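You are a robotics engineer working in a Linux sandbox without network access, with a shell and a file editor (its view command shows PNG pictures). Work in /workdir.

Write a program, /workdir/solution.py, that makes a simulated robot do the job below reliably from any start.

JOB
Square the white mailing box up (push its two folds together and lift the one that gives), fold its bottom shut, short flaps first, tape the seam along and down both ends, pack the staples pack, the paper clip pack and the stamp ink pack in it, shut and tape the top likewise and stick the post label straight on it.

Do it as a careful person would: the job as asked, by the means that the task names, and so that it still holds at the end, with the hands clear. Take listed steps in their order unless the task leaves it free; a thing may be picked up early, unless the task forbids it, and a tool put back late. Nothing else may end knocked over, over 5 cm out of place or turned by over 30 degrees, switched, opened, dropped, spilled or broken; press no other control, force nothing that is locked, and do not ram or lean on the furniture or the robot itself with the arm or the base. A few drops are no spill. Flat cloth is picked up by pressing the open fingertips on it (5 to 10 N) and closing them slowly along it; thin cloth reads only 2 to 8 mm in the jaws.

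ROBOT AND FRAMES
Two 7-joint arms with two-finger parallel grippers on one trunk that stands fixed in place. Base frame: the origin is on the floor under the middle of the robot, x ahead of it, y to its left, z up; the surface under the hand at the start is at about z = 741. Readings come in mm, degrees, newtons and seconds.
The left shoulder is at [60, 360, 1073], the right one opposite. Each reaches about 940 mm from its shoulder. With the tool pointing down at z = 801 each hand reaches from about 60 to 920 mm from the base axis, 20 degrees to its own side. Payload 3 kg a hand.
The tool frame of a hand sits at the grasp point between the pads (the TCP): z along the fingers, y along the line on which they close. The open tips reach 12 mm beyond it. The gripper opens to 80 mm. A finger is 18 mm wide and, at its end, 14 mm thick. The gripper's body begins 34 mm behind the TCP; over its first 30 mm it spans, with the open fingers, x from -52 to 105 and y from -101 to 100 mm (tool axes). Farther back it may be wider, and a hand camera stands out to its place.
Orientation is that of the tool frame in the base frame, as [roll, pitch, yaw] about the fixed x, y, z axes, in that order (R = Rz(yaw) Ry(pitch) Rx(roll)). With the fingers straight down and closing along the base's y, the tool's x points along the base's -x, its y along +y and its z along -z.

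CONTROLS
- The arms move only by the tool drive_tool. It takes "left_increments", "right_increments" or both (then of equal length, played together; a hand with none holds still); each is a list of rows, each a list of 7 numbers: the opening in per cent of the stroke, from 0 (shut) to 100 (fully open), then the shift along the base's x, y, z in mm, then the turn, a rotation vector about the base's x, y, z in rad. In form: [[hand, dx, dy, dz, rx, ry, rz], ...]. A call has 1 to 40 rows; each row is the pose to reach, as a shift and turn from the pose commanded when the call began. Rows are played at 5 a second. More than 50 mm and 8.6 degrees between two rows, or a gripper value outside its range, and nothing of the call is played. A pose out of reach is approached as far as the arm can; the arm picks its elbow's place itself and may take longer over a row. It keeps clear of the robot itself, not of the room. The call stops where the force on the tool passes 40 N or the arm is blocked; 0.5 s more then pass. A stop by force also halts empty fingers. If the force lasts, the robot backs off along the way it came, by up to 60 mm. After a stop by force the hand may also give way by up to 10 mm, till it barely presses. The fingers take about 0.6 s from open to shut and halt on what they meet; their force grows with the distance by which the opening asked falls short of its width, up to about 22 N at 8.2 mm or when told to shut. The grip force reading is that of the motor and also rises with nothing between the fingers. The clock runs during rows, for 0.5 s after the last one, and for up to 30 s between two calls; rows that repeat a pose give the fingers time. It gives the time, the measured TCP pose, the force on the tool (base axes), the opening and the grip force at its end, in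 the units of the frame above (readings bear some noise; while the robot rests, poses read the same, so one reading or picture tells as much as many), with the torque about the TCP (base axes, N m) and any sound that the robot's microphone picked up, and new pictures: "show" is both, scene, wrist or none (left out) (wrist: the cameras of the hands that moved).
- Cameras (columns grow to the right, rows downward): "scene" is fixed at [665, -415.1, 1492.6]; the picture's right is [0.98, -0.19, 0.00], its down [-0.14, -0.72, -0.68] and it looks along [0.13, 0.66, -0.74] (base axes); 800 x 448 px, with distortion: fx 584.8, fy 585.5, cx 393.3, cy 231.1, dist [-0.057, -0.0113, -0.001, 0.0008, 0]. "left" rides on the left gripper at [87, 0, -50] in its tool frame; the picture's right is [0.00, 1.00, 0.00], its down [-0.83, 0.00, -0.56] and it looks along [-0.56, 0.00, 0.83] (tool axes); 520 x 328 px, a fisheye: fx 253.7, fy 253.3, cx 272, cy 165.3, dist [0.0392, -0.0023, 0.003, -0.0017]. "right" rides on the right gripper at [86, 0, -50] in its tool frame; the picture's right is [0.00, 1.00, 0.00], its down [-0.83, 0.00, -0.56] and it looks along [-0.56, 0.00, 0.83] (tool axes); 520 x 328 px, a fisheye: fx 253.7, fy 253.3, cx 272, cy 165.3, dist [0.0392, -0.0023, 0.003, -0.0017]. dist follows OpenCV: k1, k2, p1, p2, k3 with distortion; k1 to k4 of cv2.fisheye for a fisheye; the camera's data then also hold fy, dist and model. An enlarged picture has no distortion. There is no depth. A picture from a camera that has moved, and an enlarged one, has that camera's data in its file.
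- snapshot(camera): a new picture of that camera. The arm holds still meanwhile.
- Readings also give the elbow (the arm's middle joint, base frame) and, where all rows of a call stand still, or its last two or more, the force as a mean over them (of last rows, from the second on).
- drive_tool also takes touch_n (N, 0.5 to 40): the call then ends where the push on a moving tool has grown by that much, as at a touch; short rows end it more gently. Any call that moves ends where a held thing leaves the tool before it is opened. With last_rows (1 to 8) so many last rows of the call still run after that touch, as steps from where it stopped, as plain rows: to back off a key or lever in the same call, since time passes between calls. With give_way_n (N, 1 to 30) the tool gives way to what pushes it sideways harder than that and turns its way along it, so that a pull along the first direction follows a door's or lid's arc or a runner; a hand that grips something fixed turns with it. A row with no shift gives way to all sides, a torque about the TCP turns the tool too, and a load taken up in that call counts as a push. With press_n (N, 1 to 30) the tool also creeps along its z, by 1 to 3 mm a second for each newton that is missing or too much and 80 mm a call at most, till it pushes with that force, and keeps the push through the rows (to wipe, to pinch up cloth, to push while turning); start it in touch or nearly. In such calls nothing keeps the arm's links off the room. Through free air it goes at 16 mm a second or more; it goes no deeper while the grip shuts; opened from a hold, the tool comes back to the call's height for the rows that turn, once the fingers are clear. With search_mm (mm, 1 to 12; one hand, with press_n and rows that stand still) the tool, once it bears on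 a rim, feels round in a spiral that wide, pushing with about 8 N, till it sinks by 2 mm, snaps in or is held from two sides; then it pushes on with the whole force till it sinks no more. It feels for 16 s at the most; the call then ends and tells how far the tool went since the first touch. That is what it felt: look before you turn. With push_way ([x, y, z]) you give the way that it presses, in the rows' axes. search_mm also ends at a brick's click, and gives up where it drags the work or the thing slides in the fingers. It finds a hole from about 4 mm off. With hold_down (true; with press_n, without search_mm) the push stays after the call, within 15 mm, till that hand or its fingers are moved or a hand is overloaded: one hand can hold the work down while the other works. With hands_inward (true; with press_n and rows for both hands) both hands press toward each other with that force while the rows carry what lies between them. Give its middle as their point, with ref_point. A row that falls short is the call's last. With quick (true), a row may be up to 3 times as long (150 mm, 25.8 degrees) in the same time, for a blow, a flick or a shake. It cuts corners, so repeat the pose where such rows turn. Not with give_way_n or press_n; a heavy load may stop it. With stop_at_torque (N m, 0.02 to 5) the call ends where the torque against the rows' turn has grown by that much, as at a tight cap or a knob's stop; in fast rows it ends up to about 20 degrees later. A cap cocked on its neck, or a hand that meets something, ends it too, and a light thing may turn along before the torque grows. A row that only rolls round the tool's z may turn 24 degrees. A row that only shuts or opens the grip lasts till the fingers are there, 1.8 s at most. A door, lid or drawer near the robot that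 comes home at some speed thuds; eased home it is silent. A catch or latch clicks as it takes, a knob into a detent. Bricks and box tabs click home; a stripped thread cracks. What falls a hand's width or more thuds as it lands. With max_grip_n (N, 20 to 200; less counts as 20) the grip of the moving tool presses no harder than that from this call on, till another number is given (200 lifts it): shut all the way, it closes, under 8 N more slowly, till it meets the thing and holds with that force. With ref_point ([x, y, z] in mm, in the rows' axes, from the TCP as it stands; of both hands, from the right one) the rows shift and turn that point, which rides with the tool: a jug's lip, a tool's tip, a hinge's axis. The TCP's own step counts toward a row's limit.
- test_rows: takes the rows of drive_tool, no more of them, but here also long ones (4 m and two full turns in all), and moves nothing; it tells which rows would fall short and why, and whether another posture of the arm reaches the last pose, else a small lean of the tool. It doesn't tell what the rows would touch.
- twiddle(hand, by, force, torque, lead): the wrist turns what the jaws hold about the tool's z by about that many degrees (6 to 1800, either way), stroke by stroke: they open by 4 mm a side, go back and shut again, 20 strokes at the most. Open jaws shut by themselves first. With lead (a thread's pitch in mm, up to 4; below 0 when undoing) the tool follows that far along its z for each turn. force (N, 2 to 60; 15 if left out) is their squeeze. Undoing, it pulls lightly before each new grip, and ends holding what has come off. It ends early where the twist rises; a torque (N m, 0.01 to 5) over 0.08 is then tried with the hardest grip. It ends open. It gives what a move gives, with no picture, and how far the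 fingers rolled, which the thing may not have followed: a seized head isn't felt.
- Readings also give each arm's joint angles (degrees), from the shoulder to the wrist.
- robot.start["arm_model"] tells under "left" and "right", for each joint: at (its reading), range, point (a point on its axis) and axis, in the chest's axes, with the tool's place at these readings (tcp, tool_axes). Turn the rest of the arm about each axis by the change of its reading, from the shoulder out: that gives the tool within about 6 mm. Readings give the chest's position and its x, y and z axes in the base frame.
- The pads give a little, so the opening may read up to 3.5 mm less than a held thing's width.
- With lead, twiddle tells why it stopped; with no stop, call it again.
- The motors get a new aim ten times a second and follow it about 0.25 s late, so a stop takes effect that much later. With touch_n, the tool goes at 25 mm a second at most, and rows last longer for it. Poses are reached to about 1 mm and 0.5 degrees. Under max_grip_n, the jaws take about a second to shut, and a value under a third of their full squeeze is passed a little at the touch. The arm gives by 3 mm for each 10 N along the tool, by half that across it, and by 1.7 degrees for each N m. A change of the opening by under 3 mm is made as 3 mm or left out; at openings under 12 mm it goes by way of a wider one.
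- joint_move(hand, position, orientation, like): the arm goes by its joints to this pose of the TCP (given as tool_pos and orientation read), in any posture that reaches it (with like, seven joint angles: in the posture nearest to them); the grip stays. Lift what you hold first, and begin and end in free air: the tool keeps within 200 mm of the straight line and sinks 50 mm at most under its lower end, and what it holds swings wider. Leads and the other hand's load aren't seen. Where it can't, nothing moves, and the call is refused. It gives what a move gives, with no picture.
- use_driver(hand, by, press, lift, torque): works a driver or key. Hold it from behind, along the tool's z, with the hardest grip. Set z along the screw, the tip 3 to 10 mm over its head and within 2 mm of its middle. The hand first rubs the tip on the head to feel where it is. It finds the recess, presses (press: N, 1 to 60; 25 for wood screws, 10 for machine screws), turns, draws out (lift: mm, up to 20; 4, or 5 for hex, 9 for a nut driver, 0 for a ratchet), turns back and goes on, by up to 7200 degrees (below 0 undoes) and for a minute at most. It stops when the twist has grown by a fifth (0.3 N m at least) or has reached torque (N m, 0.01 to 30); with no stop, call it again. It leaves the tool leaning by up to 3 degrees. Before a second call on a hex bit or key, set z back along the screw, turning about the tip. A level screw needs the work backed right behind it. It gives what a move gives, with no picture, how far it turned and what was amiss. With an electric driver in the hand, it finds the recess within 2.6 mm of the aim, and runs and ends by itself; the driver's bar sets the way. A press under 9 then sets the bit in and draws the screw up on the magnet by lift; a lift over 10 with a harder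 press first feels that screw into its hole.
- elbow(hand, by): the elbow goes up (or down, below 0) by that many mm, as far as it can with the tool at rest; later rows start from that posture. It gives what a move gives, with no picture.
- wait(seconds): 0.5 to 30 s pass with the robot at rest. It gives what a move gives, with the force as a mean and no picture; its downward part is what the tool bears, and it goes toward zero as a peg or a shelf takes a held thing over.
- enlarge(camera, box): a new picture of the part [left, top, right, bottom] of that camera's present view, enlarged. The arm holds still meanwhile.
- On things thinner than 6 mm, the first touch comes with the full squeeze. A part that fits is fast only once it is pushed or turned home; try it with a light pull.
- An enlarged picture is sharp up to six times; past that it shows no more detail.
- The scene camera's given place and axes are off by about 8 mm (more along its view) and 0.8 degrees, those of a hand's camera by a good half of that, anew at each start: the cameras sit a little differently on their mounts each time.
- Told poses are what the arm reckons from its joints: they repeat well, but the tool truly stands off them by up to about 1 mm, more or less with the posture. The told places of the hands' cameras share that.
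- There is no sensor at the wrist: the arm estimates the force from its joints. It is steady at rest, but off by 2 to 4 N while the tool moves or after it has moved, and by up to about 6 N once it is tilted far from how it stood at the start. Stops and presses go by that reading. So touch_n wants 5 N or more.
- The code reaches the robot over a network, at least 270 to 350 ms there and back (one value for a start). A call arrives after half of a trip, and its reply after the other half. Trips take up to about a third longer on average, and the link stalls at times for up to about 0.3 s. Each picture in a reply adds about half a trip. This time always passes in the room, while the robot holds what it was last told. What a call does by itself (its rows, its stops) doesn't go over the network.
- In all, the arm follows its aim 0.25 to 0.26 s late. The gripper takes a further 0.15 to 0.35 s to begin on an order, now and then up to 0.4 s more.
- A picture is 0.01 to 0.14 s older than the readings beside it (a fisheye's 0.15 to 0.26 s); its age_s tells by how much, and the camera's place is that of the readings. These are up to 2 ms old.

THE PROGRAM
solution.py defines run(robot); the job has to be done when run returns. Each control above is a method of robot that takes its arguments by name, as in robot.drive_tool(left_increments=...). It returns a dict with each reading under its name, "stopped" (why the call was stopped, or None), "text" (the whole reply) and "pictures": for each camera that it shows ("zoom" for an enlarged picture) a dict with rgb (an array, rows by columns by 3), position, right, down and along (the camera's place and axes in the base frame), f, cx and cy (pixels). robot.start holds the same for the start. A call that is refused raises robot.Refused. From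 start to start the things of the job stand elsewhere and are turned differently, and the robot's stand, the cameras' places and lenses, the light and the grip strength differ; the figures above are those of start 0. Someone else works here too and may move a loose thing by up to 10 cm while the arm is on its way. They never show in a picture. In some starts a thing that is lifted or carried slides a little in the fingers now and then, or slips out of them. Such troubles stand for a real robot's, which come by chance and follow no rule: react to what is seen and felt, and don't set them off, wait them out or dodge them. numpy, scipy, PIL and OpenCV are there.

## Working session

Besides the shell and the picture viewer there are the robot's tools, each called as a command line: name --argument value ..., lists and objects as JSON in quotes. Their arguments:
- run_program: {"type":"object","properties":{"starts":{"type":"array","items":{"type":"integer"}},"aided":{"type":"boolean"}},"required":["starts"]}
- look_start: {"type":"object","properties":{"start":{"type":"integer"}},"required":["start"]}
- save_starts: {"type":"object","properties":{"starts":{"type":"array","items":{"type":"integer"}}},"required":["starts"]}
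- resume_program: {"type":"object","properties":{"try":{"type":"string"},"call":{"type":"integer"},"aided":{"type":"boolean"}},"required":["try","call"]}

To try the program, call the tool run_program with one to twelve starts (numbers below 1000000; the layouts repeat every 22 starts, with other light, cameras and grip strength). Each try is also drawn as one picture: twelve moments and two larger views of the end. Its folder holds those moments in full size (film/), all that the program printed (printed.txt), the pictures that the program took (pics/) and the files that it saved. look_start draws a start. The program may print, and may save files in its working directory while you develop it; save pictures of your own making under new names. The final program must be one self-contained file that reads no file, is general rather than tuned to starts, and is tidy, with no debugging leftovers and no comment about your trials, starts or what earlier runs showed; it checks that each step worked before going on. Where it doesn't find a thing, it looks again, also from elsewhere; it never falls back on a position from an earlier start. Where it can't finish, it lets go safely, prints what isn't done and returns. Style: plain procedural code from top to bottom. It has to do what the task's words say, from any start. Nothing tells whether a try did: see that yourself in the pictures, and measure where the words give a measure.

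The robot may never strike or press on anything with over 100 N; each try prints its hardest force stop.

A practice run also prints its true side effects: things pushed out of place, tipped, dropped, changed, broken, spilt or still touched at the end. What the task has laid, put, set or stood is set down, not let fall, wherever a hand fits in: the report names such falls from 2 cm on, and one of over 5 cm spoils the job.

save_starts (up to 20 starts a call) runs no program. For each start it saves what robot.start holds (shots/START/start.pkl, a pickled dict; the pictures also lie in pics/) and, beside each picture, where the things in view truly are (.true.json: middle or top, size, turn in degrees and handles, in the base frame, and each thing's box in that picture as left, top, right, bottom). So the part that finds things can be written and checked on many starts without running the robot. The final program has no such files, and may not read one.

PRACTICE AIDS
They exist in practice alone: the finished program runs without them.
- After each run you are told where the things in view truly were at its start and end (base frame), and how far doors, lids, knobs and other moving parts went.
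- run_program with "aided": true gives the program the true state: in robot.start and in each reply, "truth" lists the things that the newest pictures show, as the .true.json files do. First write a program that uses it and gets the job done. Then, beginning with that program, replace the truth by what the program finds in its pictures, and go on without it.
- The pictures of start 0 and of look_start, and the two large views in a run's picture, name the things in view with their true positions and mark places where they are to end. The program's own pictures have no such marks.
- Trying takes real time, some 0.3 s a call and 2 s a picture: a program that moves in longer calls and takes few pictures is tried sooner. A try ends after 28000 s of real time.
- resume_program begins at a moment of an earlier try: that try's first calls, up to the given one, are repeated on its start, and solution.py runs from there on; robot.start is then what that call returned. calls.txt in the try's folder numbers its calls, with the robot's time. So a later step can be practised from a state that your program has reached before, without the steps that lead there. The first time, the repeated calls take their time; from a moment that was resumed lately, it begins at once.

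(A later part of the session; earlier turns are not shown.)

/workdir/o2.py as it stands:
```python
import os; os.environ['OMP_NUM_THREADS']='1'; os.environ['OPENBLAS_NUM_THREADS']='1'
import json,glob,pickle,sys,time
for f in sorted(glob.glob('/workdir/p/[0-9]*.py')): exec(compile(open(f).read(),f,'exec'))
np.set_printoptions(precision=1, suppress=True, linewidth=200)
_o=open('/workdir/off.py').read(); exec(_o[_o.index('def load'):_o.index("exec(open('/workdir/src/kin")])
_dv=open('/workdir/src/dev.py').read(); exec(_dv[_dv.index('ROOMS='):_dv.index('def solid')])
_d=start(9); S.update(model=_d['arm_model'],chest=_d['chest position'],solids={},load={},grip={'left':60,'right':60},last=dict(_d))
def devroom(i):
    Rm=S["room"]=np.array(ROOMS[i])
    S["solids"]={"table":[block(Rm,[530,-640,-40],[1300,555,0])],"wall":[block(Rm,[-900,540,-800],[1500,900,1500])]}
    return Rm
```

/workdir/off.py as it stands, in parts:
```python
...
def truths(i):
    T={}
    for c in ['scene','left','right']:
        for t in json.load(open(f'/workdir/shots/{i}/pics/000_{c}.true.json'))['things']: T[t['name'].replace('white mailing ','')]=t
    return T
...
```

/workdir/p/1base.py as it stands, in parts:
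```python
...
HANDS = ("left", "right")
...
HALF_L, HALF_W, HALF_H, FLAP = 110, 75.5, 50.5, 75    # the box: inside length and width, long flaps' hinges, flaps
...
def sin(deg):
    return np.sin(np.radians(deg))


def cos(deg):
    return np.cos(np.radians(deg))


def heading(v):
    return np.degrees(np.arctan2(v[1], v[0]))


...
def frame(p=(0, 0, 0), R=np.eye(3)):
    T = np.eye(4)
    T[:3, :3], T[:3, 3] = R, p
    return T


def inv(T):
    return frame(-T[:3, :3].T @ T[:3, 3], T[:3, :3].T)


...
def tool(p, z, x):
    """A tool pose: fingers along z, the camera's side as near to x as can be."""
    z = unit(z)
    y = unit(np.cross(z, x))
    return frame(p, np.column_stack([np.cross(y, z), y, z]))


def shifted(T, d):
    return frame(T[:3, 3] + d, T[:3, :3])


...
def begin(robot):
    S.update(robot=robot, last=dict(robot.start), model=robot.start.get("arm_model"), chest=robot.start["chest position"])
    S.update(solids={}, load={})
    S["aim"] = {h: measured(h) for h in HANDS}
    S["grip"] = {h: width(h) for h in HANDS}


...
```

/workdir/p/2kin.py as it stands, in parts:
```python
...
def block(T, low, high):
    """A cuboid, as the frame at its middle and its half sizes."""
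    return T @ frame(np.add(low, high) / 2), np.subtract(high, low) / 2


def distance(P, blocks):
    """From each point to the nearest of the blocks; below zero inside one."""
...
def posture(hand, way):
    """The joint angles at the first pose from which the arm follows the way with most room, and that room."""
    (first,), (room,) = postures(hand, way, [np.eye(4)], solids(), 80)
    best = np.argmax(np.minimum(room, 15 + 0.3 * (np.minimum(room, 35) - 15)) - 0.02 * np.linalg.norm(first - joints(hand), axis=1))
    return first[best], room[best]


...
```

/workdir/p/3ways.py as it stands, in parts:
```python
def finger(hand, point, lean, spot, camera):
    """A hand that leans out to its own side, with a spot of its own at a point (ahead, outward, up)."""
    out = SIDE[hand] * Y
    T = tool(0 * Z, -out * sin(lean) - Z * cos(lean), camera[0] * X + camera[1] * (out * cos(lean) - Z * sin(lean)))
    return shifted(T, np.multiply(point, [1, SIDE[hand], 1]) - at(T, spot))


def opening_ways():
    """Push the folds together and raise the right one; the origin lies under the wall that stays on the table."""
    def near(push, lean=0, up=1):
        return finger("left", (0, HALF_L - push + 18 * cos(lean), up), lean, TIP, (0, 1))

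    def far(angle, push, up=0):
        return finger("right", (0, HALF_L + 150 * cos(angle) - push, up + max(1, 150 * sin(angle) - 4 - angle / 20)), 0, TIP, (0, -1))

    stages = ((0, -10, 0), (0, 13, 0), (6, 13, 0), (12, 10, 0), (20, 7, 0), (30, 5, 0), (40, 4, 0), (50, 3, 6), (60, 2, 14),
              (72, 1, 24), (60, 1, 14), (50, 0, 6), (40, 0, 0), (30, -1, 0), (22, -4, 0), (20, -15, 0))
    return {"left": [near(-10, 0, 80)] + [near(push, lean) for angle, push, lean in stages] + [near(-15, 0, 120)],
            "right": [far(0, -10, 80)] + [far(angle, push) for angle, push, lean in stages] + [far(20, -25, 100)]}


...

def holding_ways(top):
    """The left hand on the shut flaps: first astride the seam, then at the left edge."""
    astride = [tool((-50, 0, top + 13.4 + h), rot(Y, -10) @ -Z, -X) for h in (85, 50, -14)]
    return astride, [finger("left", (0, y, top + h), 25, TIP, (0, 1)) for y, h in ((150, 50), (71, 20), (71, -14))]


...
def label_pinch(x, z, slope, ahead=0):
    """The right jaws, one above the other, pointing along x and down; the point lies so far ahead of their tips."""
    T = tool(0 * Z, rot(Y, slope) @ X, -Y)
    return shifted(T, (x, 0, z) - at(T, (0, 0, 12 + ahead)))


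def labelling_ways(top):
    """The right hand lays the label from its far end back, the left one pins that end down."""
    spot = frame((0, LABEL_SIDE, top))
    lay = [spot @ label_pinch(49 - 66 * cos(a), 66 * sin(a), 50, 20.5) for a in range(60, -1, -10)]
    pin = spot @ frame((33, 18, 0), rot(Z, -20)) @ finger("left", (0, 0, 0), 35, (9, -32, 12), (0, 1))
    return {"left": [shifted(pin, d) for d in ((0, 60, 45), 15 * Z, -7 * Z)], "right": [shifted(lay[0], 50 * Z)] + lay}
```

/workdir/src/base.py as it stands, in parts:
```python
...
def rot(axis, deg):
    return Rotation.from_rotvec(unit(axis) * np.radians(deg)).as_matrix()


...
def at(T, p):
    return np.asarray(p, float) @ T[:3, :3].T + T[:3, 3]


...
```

View /workdir/v/a.png

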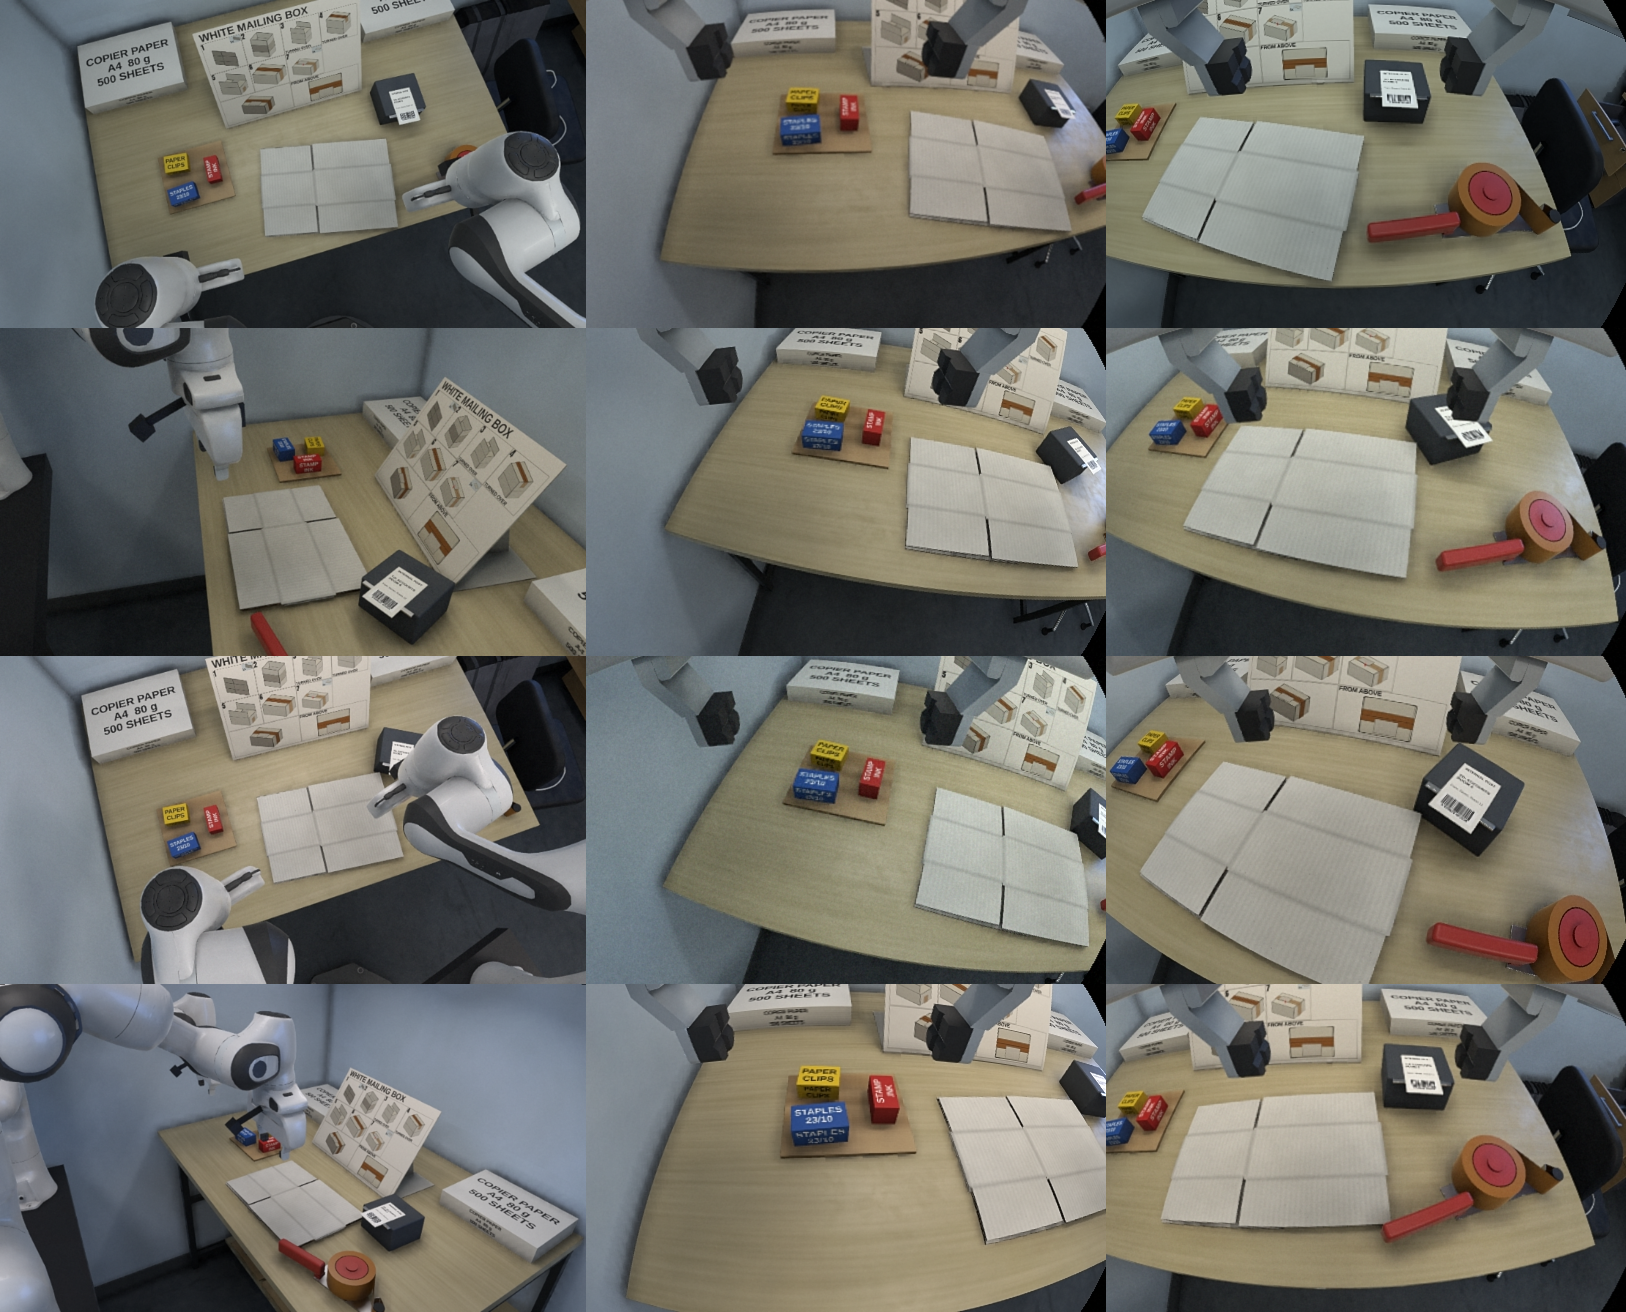

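```bash
cd /workdir && cat > k5.py <<'E'
exec(open('o2.py').read())
from multiprocessing import Pool
# exact-ish hand points
def handpts():
    P=[]
    for lo,hi in (((-19,-101,-110),(19,101,-35)),((-52,-20,-81),(-28,20,-45)),((77,-13,-83),(110,13,-48)),((-9,-30,-34),(9,30,12))):
        P+=[(x,y,z) for x in np.linspace(lo[0],hi[0],3) for y in np.linspace(lo[1],hi[1],15) for z in np.linspace(lo[2],hi[2],6)]
    return np.array(P)
HP=handpts()
def f(i):
    Rm=devroom(i); T=truths(i); zt=Rm[2,3]; s="%2d "%i
    if "post label" in T and "red tape gun" in T:
        l=T["post label"]; g=T["red tape gun"]
        L=frame(l["centre"],rot(Z,l["yaw"]+90))@frame((-50,0,0)); G=frame(g["centre"],rot(Z,g["yaw"]))@frame((141.5,-50.5,0))
        gun=[block(G,(-295,22,-15),(-165,44,15)),block(G,(-160,6,-29),(-52,114,29)),block(G,(-60,-12,-29),(12,45,29))]
        s+="yaw %4d "%(l["yaw"]+90)
        for sl in (35,45,55):
            way=[L@label_pinch(x,z,sl) for x,z in ((-10,40),(-10,0),(20,0))]
            s+=" | %d: clear %4d room %3d"%(sl,min(distance(at(W,HP),gun).min() for W in way),posture("right",way)[1])
    for name,k,off,t,h in (("staples pack",0,28,20,35),("paper clip pack",90,-12,26,30),("stamp ink pack",0,5,20,36)):
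        p=T[name]; r=[]
        for a in (0,180):
            W=frame([*p["centre"][:2],zt+8],rot(Z,p["yaw"]+k+a))@tool((off,0,h-3),rot(Y,-t)@-Z,X)
            r.append("%4d"%posture("left",[shifted(W,60*Z),W])[1])
        s+=" || "+" ".join(r)
    return s
print("\n".join(Pool(2).map(f,range(22))))
E
python3 k5.py; cut -c1-150 runs/036*/printed.txt | head -14;  cut -c1-170 runs/039*/printed.txt | head -14
```

```text
 0  ||   56   60 ||   34   -7 ||   40   46
 1 yaw  -31  | 35: clear    1 room  24 | 45: clear   15 room  35 | 55: clear   24 room  38 ||   30   21 ||   25 -197 ||   24 -248
 2 yaw    1  | 35: clear   -7 room  12 | 45: clear    0 room  35 | 55: clear   11 room  36 ||   35   35 ||   26  -44 ||   37   24
 3 yaw   18  | 35: clear  -21 room  21 | 45: clear  -17 room  30 | 55: clear   -2 room  35 ||   29   21 ||   22 -190 ||   25 -151
 4  ||   35   35 ||   28 -161 ||   35  -79
 5  ||   43   45 ||   32 -160 ||   38  -42
 6 yaw   -4  | 35: clear   19 room  10 | 45: clear   37 room  31 | 55: clear   52 room  36 ||   36   35 ||   24 -242 ||   35  -59
 7 yaw  -43  | 35: clear   36 room  45 | 45: clear   36 room  49 | 55: clear   38 room  43 ||   12   -2 ||   -2 -213 ||   13 -236
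 8  ||   36   36 ||   25  -74 ||   38   -5
 9 yaw   -2  | 35: clear   21 room  14 | 45: clear   40 room  37 | 55: clear   53 room  35 ||   37   37 ||   29 -265 ||   35  -35
10 yaw   27  | 35: clear    3 room  19 | 45: clear   13 room  33 | 55: clear   17 room  37 ||   55   56 ||   35  -39 ||   47   42
11 yaw    7  | 35: clear  -14 room  15 | 45: clear  -11 room  35 | 55: clear   -2 room  37 ||   16   -7 ||   -3 -217 ||   -7 -156
12 yaw   -1  | 35: clear    7 room  16 | 45: clear    7 room  36 | 55: clear    7 room  35 ||   35   35 ||   26 -147 ||   37  -37
13 yaw   -9  | 35: clear  -16 room   8 | 45: clear  -12 room  26 | 55: clear   -2 room  36 ||   14   -4 ||   -4 -191 ||    6 -281
14 yaw   22  | 35: clear  -20 room  22 | 45: clear  -10 room  31 | 55: clear   -2 room  36 ||   35   35 ||   29 -167 ||   33  -78
15 yaw  -29  | 35: clear   11 room  32 | 45: clear   11 room  45 | 55: clear   19 room  36 ||   36   36 ||   29 -159 ||   34  -77
16 yaw   -3  | 35: clear   14 room  33 | 45: clear   31 room  34 | 55: clear   43 room  34 ||   50   49 ||   31  -48 ||   37   33
17  ||   34   31 ||   25 -159 ||   29 -130
18 yaw  -31  | 35: clear   14 room  28 | 45: clear   30 room  44 | 55: clear   32 room  35 ||   25   18 ||   19 -202 ||   25 -218
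19 yaw  -31  | 35: clear    5 room  42 | 45: clear   19 room  50 | 55: clear   29 room  37 ||   35   35 ||   25 -226 ||   35  -59
20 yaw   19  | 35: clear  -27 room  22 | 45: clear  -21 room  32 | 55: clear   -2 room  37 ||   37   37 ||   30 -154 ||   35  -73
21 yaw   20  | 35: clear  -25 room  22 | 45: clear  -21 room  33 | 55: clear   -2 room  36 ||   36   35 ||   25 -213 ||   36  -63
hold FL [-13.2   2.3  24.3] FR [ 5.   0.6 -0.6] babof=90.5 fbof=90.5 lbof=98.7 rbof=98.3 ftf=-1.8 rtf=-0 baw=92.6 lw=87.4 rw=87.4 [661.0, 60.0, 865.0]
[125.4  -0.8 -54.4] FL [-13.3   2.3  24.7] FR [ 7.   1.6 -1. ] babof=90.5 fbof=90.5 lbof=98.7 rbof=98.3 ftf=-1.9 rtf=-0 baw=92.6 lw=87.4 rw=87.4 [661.
[124.   -0.4 -29.5] FL [-13.4   2.1  24.6] FR [ 6.4  1.3 -1.5] babof=90.5 fbof=90.5 lbof=98.7 rbof=98.3 ftf=-1.9 rtf=-0 baw=92.6 lw=87.4 rw=87.4 [661.
[124.4  -0.4  -4.6] FL [-13.    2.5  23.9] FR [6.7 1.3 0.5] babof=90.5 fbof=90.5 lbof=98.7 rbof=98.3 ftf=-1.9 rtf=-0 baw=92.6 lw=87.4 rw=87.4 [661.0, 
[117.8   1.    7.5] FL [-12.9   1.8  24.4] FR [4.3 0.7 1.2] babof=90.5 fbof=90.5 lbof=98.7 rbof=98.3 ftf=-1.9 rtf=-0 baw=92.6 lw=87.4 rw=87.4 [661.0, 
[112.5   1.7  11.4] FL [-12.2   1.8  23.9] FR [5.2 2.2 5.9] babof=90.5 fbof=90.5 lbof=98.7 rbof=98.3 ftf=-1.9 rtf=-0 baw=92.6 lw=87.4 rw=87.4 [661.0, 
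[74.9  2.6 11.4] FL [-9.2  0.5 23.1] FR [ 2.4  2.4 11.2] babof=90.5 fbof=90.5 lbof=98.7 rbof=98.3 ftf=-1.9 rtf=-0 baw=92.6 lw=87.4 rw=87.4 [661.0, 60.
[34.1  3.3 11.5] FL [-9.2  0.6 23. ] FR [ 2.8  2.1 12.8] babof=90.5 fbof=90.5 lbof=98.7 rbof=98.3 ftf=-1.8 rtf=-0 baw=92.6 lw=87.4 rw=87.4 [661.0, 60.
 cmd [-40.   0.   5.] 8 is [-44.1   3.3  11.6] 7.1 F [ 4.1  1.5 16.6] T [-580  180  270] w 22.1 42.2 heard: rip, rip, rip, rip
 cmd [-108.    0.    6.] 10 is [-119.6    3.     7. ] 7.3 F [-2.4  1.   3.4] T [-830  950   60] w 22.1 42.4 heard: rip, rip
 cmd [-113.    0.    8.] 12 is [-118.1    1.     8.4] 10.8 F [0.3 1.8 1.4] T [-640  510  210] w 22.1 42.0 
 cmd [-116.9    0.     9.2] 25 is [-121.4    0.6    8.5] 23.9 F [ 1.4  2.3 -0.8] T [-480  440  230] w 22.1 42.0 
 cmd [-120.8    0.     7.8] 40 is [-124.5    1.1    6.6] 39.0 F [1.3 0.1 0.4] T [-640  360  190] w 22.1 42.3 
 cmd [-122.3    0.     3.7] 52 is [-125.3    0.8    2.1] 51.1 F [ 1.   1.6 -1.6] T [-450  550  200] w 22.1 42.3 
 cmd [-121.    0.    0.] 58 is [-125.2    1.8   -3.1] 56.6 F [0.4 1.9 0.3] T [-620  620  200] w 22.1 42.1 
 cmd [-119.    0.  -30.] 58 is [-125.4    1.5  -34. ] 56.3 F [-2.4  1.8  0.5] T [-700 1020  210] w 22.1 41.4 heard: rip
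 cmd [-119.    0.  -60.] 58 is [-125.     1.   -63.5] 56.3 F [-3.4  2.6  1.1] T [-670 1080   30] w 22.1 42.1 heard: rip
 cmd [-119.    0.  -60.] 45 is [-124.7    2.2  -63. ] 43.6 F [-2.9  2.8  0.7] T [-740 1030  -60] w 22.1 42.1 
 cmd [-119.    0.  -60.] 38 is [-127.3    1.1  -61.6] 36.3 F [-8.3  1.5  3.8] T [-760 1080 -300] w 22.1 41.5 heard: snap
 cmd [-119.    0.  -60.] 31 is [-131.2    4.1  -59. ] 28.8 F [-11.8   2.7   9.1] T [-610 1220 -220] w 22.2 42.1 
 cmd [-119.    0.  -60.] 24 is [-132.1    5.6  -55.2] 22.1 F [-16.9   1.9  19.6] T [-1000  1330   -20] w 22.7 42.5 
 FL [ 1.8  0.4 25.1] FR [-16.9   1.9  19.6] babof=90.5 fbof=90.5 lbof=98.7 ftf=-0.3 baw=91.7 lw=88.3 [664.0, 62.0, 865.0] -179.0 90 
```

```bash
cd /workdir
python3 - <<'E'
import re
s=open('/workdir/p/3ways.py').read()
s=s.replace('''def opening_ways():''','''def sliding_ways():
    """Both hands' fingertips on the flat box; the origin lies under the wall that stays on the table."""
    return {hand: [finger(hand, (0, out, up), 0, (0, 0, 12), (0, 1)) for up in (80, 25, 5)] for hand, out in zip(HANDS, (40, 190))}


def opening_ways():''').replace("Push the folds together and raise the right one; the origin lies under the wall that stays on the table.","Push the folds together and raise the right one.")
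s=s.replace('''def holding_ways(top):''','''def flap_holds(rim, short, long):
    """Poses in which the jaws hold a flap's free edge, for those flaps whose angle is given."""
    holds = []
    for angle, turn, half, hinge in ((long, 0, HALF_W, rim), (short, 90, HALF_L, rim - 3.5)):
        if angle is not None:
            edge = (0, half + 1.5 - 59 * sin(angle), hinge + 59 * cos(angle))
            holds += [frame(R=rot(Z, turn + k)) @ finger("left", edge, -0.75 * angle, 0 * Z, (camera, 0))
                      for k in (0, 180) for camera in (-1, 1)]
    return holds


def holding_ways(top):''')
s=s.replace('''def labelling_ways(top):''','''def peeling_way():
    """The lower finger goes under the label's free end and bends it up; the jaws shut in two stages."""
    pinch = label_pinch(33, 0, 55, 16.5)
    return [pinch @ frame((0, y, z)) for y, z in ((10, -60), (-2, 0), (-2, 19), (10, 17), (20, 0), (0, 0))]


def labelling_ways(top):''').replace("50, 20.5)","50, 16.5)")
open('/workdir/p/3ways.py','w').write(s)
s=open('/workdir/p/1base.py').read()
s=s.replace("S = {} ",'''STANDING, UPRIGHT = 176.5, 102.5                  # the height of the rim: the box on its open flaps, on its shut bottom
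PACKS = {"staples pack": (75, 45, 35), "paper clip pack": (48, 65, 30), "stamp ink pack": (70, 36, 36)}
S = {} ''').replace("S.update(solids={}, load={})","S.update(at={}, solids={}, load={})")
open('/workdir/p/1base.py','w').write(s)
E
python3 -c "
exec(open('o2.py').read())
print(label_pinch(0,0,55)[:3,:3]*10)
for T,o in zip(peeling_way(),(80,80,80,80,80,40)): print(at(T,(0,-o/2,12)),at(T,(0,o/2,12)),at(T,(0,-101,-35)),at(T,(0,101,-35)))
for i in (1,2,3,7,11,12):
    Rm=devroom(i); T=truths(i); a=heading(Rm[:3,0])
    print([(at(inv(Rm),T[k]['centre'])[:2].round().tolist(),round(T[k]['yaw']-a)) for k in list(PACKS)+['order board']])
"; cat runs/041*/calls.txt | tail -3 | cut -c1-200; grep -h "back wall\|'white mailing box'" -r runs/041*/pics/*.json | head -3 | cut -c1-200; ls runs/041*/pics
```

```text
[[  0.   -8.2   5.7]
 [-10.    0.    0. ]
 [ -0.   -5.7  -8.2]]
[13.7  0.  79.9] [-51.8   0.   34. ] [ 36.7   0.  153.4] [-128.8    0.    37.5]
[57.9  0.  37.6] [-7.6  0.  -8.3] [ 81.    0.  111.1] [-84.5   0.   -4.8]
[68.8  0.  22. ] [  3.3   0.  -23.8] [91.8  0.  95.5] [-73.6   0.  -20.3]
[57.9  0.  16.8] [ -7.7   0.  -29.1] [80.9  0.  90.3] [-84.6   0.  -25.6]
[39.9  0.  25. ] [-25.6   0.  -20.9] [62.9  0.  98.5] [-102.5    0.   -17.4]
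[39.9  0.  25. ] [7.2 0.  2. ] [ 79.3   0.  109.9] [-86.2   0.   -5.9]
207 429.5 s drive_tool
208 430.8 s drive_tool
209 431.2 s snapshot
221_scene.json
221_scene.png
241_scene.json
241_scene.png
243_scene.json
243_scene.png
246_scene.json
246_scene.png
253_scene.json
253_scene.png
255_scene.json
255_scene.png
258_scene.json
258_scene.pngTraceback (most recent call last):
  File "<string>", line 7, in <module>
    print([(at(inv(Rm),T[k]['centre'])[:2].round().tolist(),round(T[k]['yaw']-a)) for k in list(PACKS)+['order board']])
                       ~^^^
KeyError: 'order board'
```

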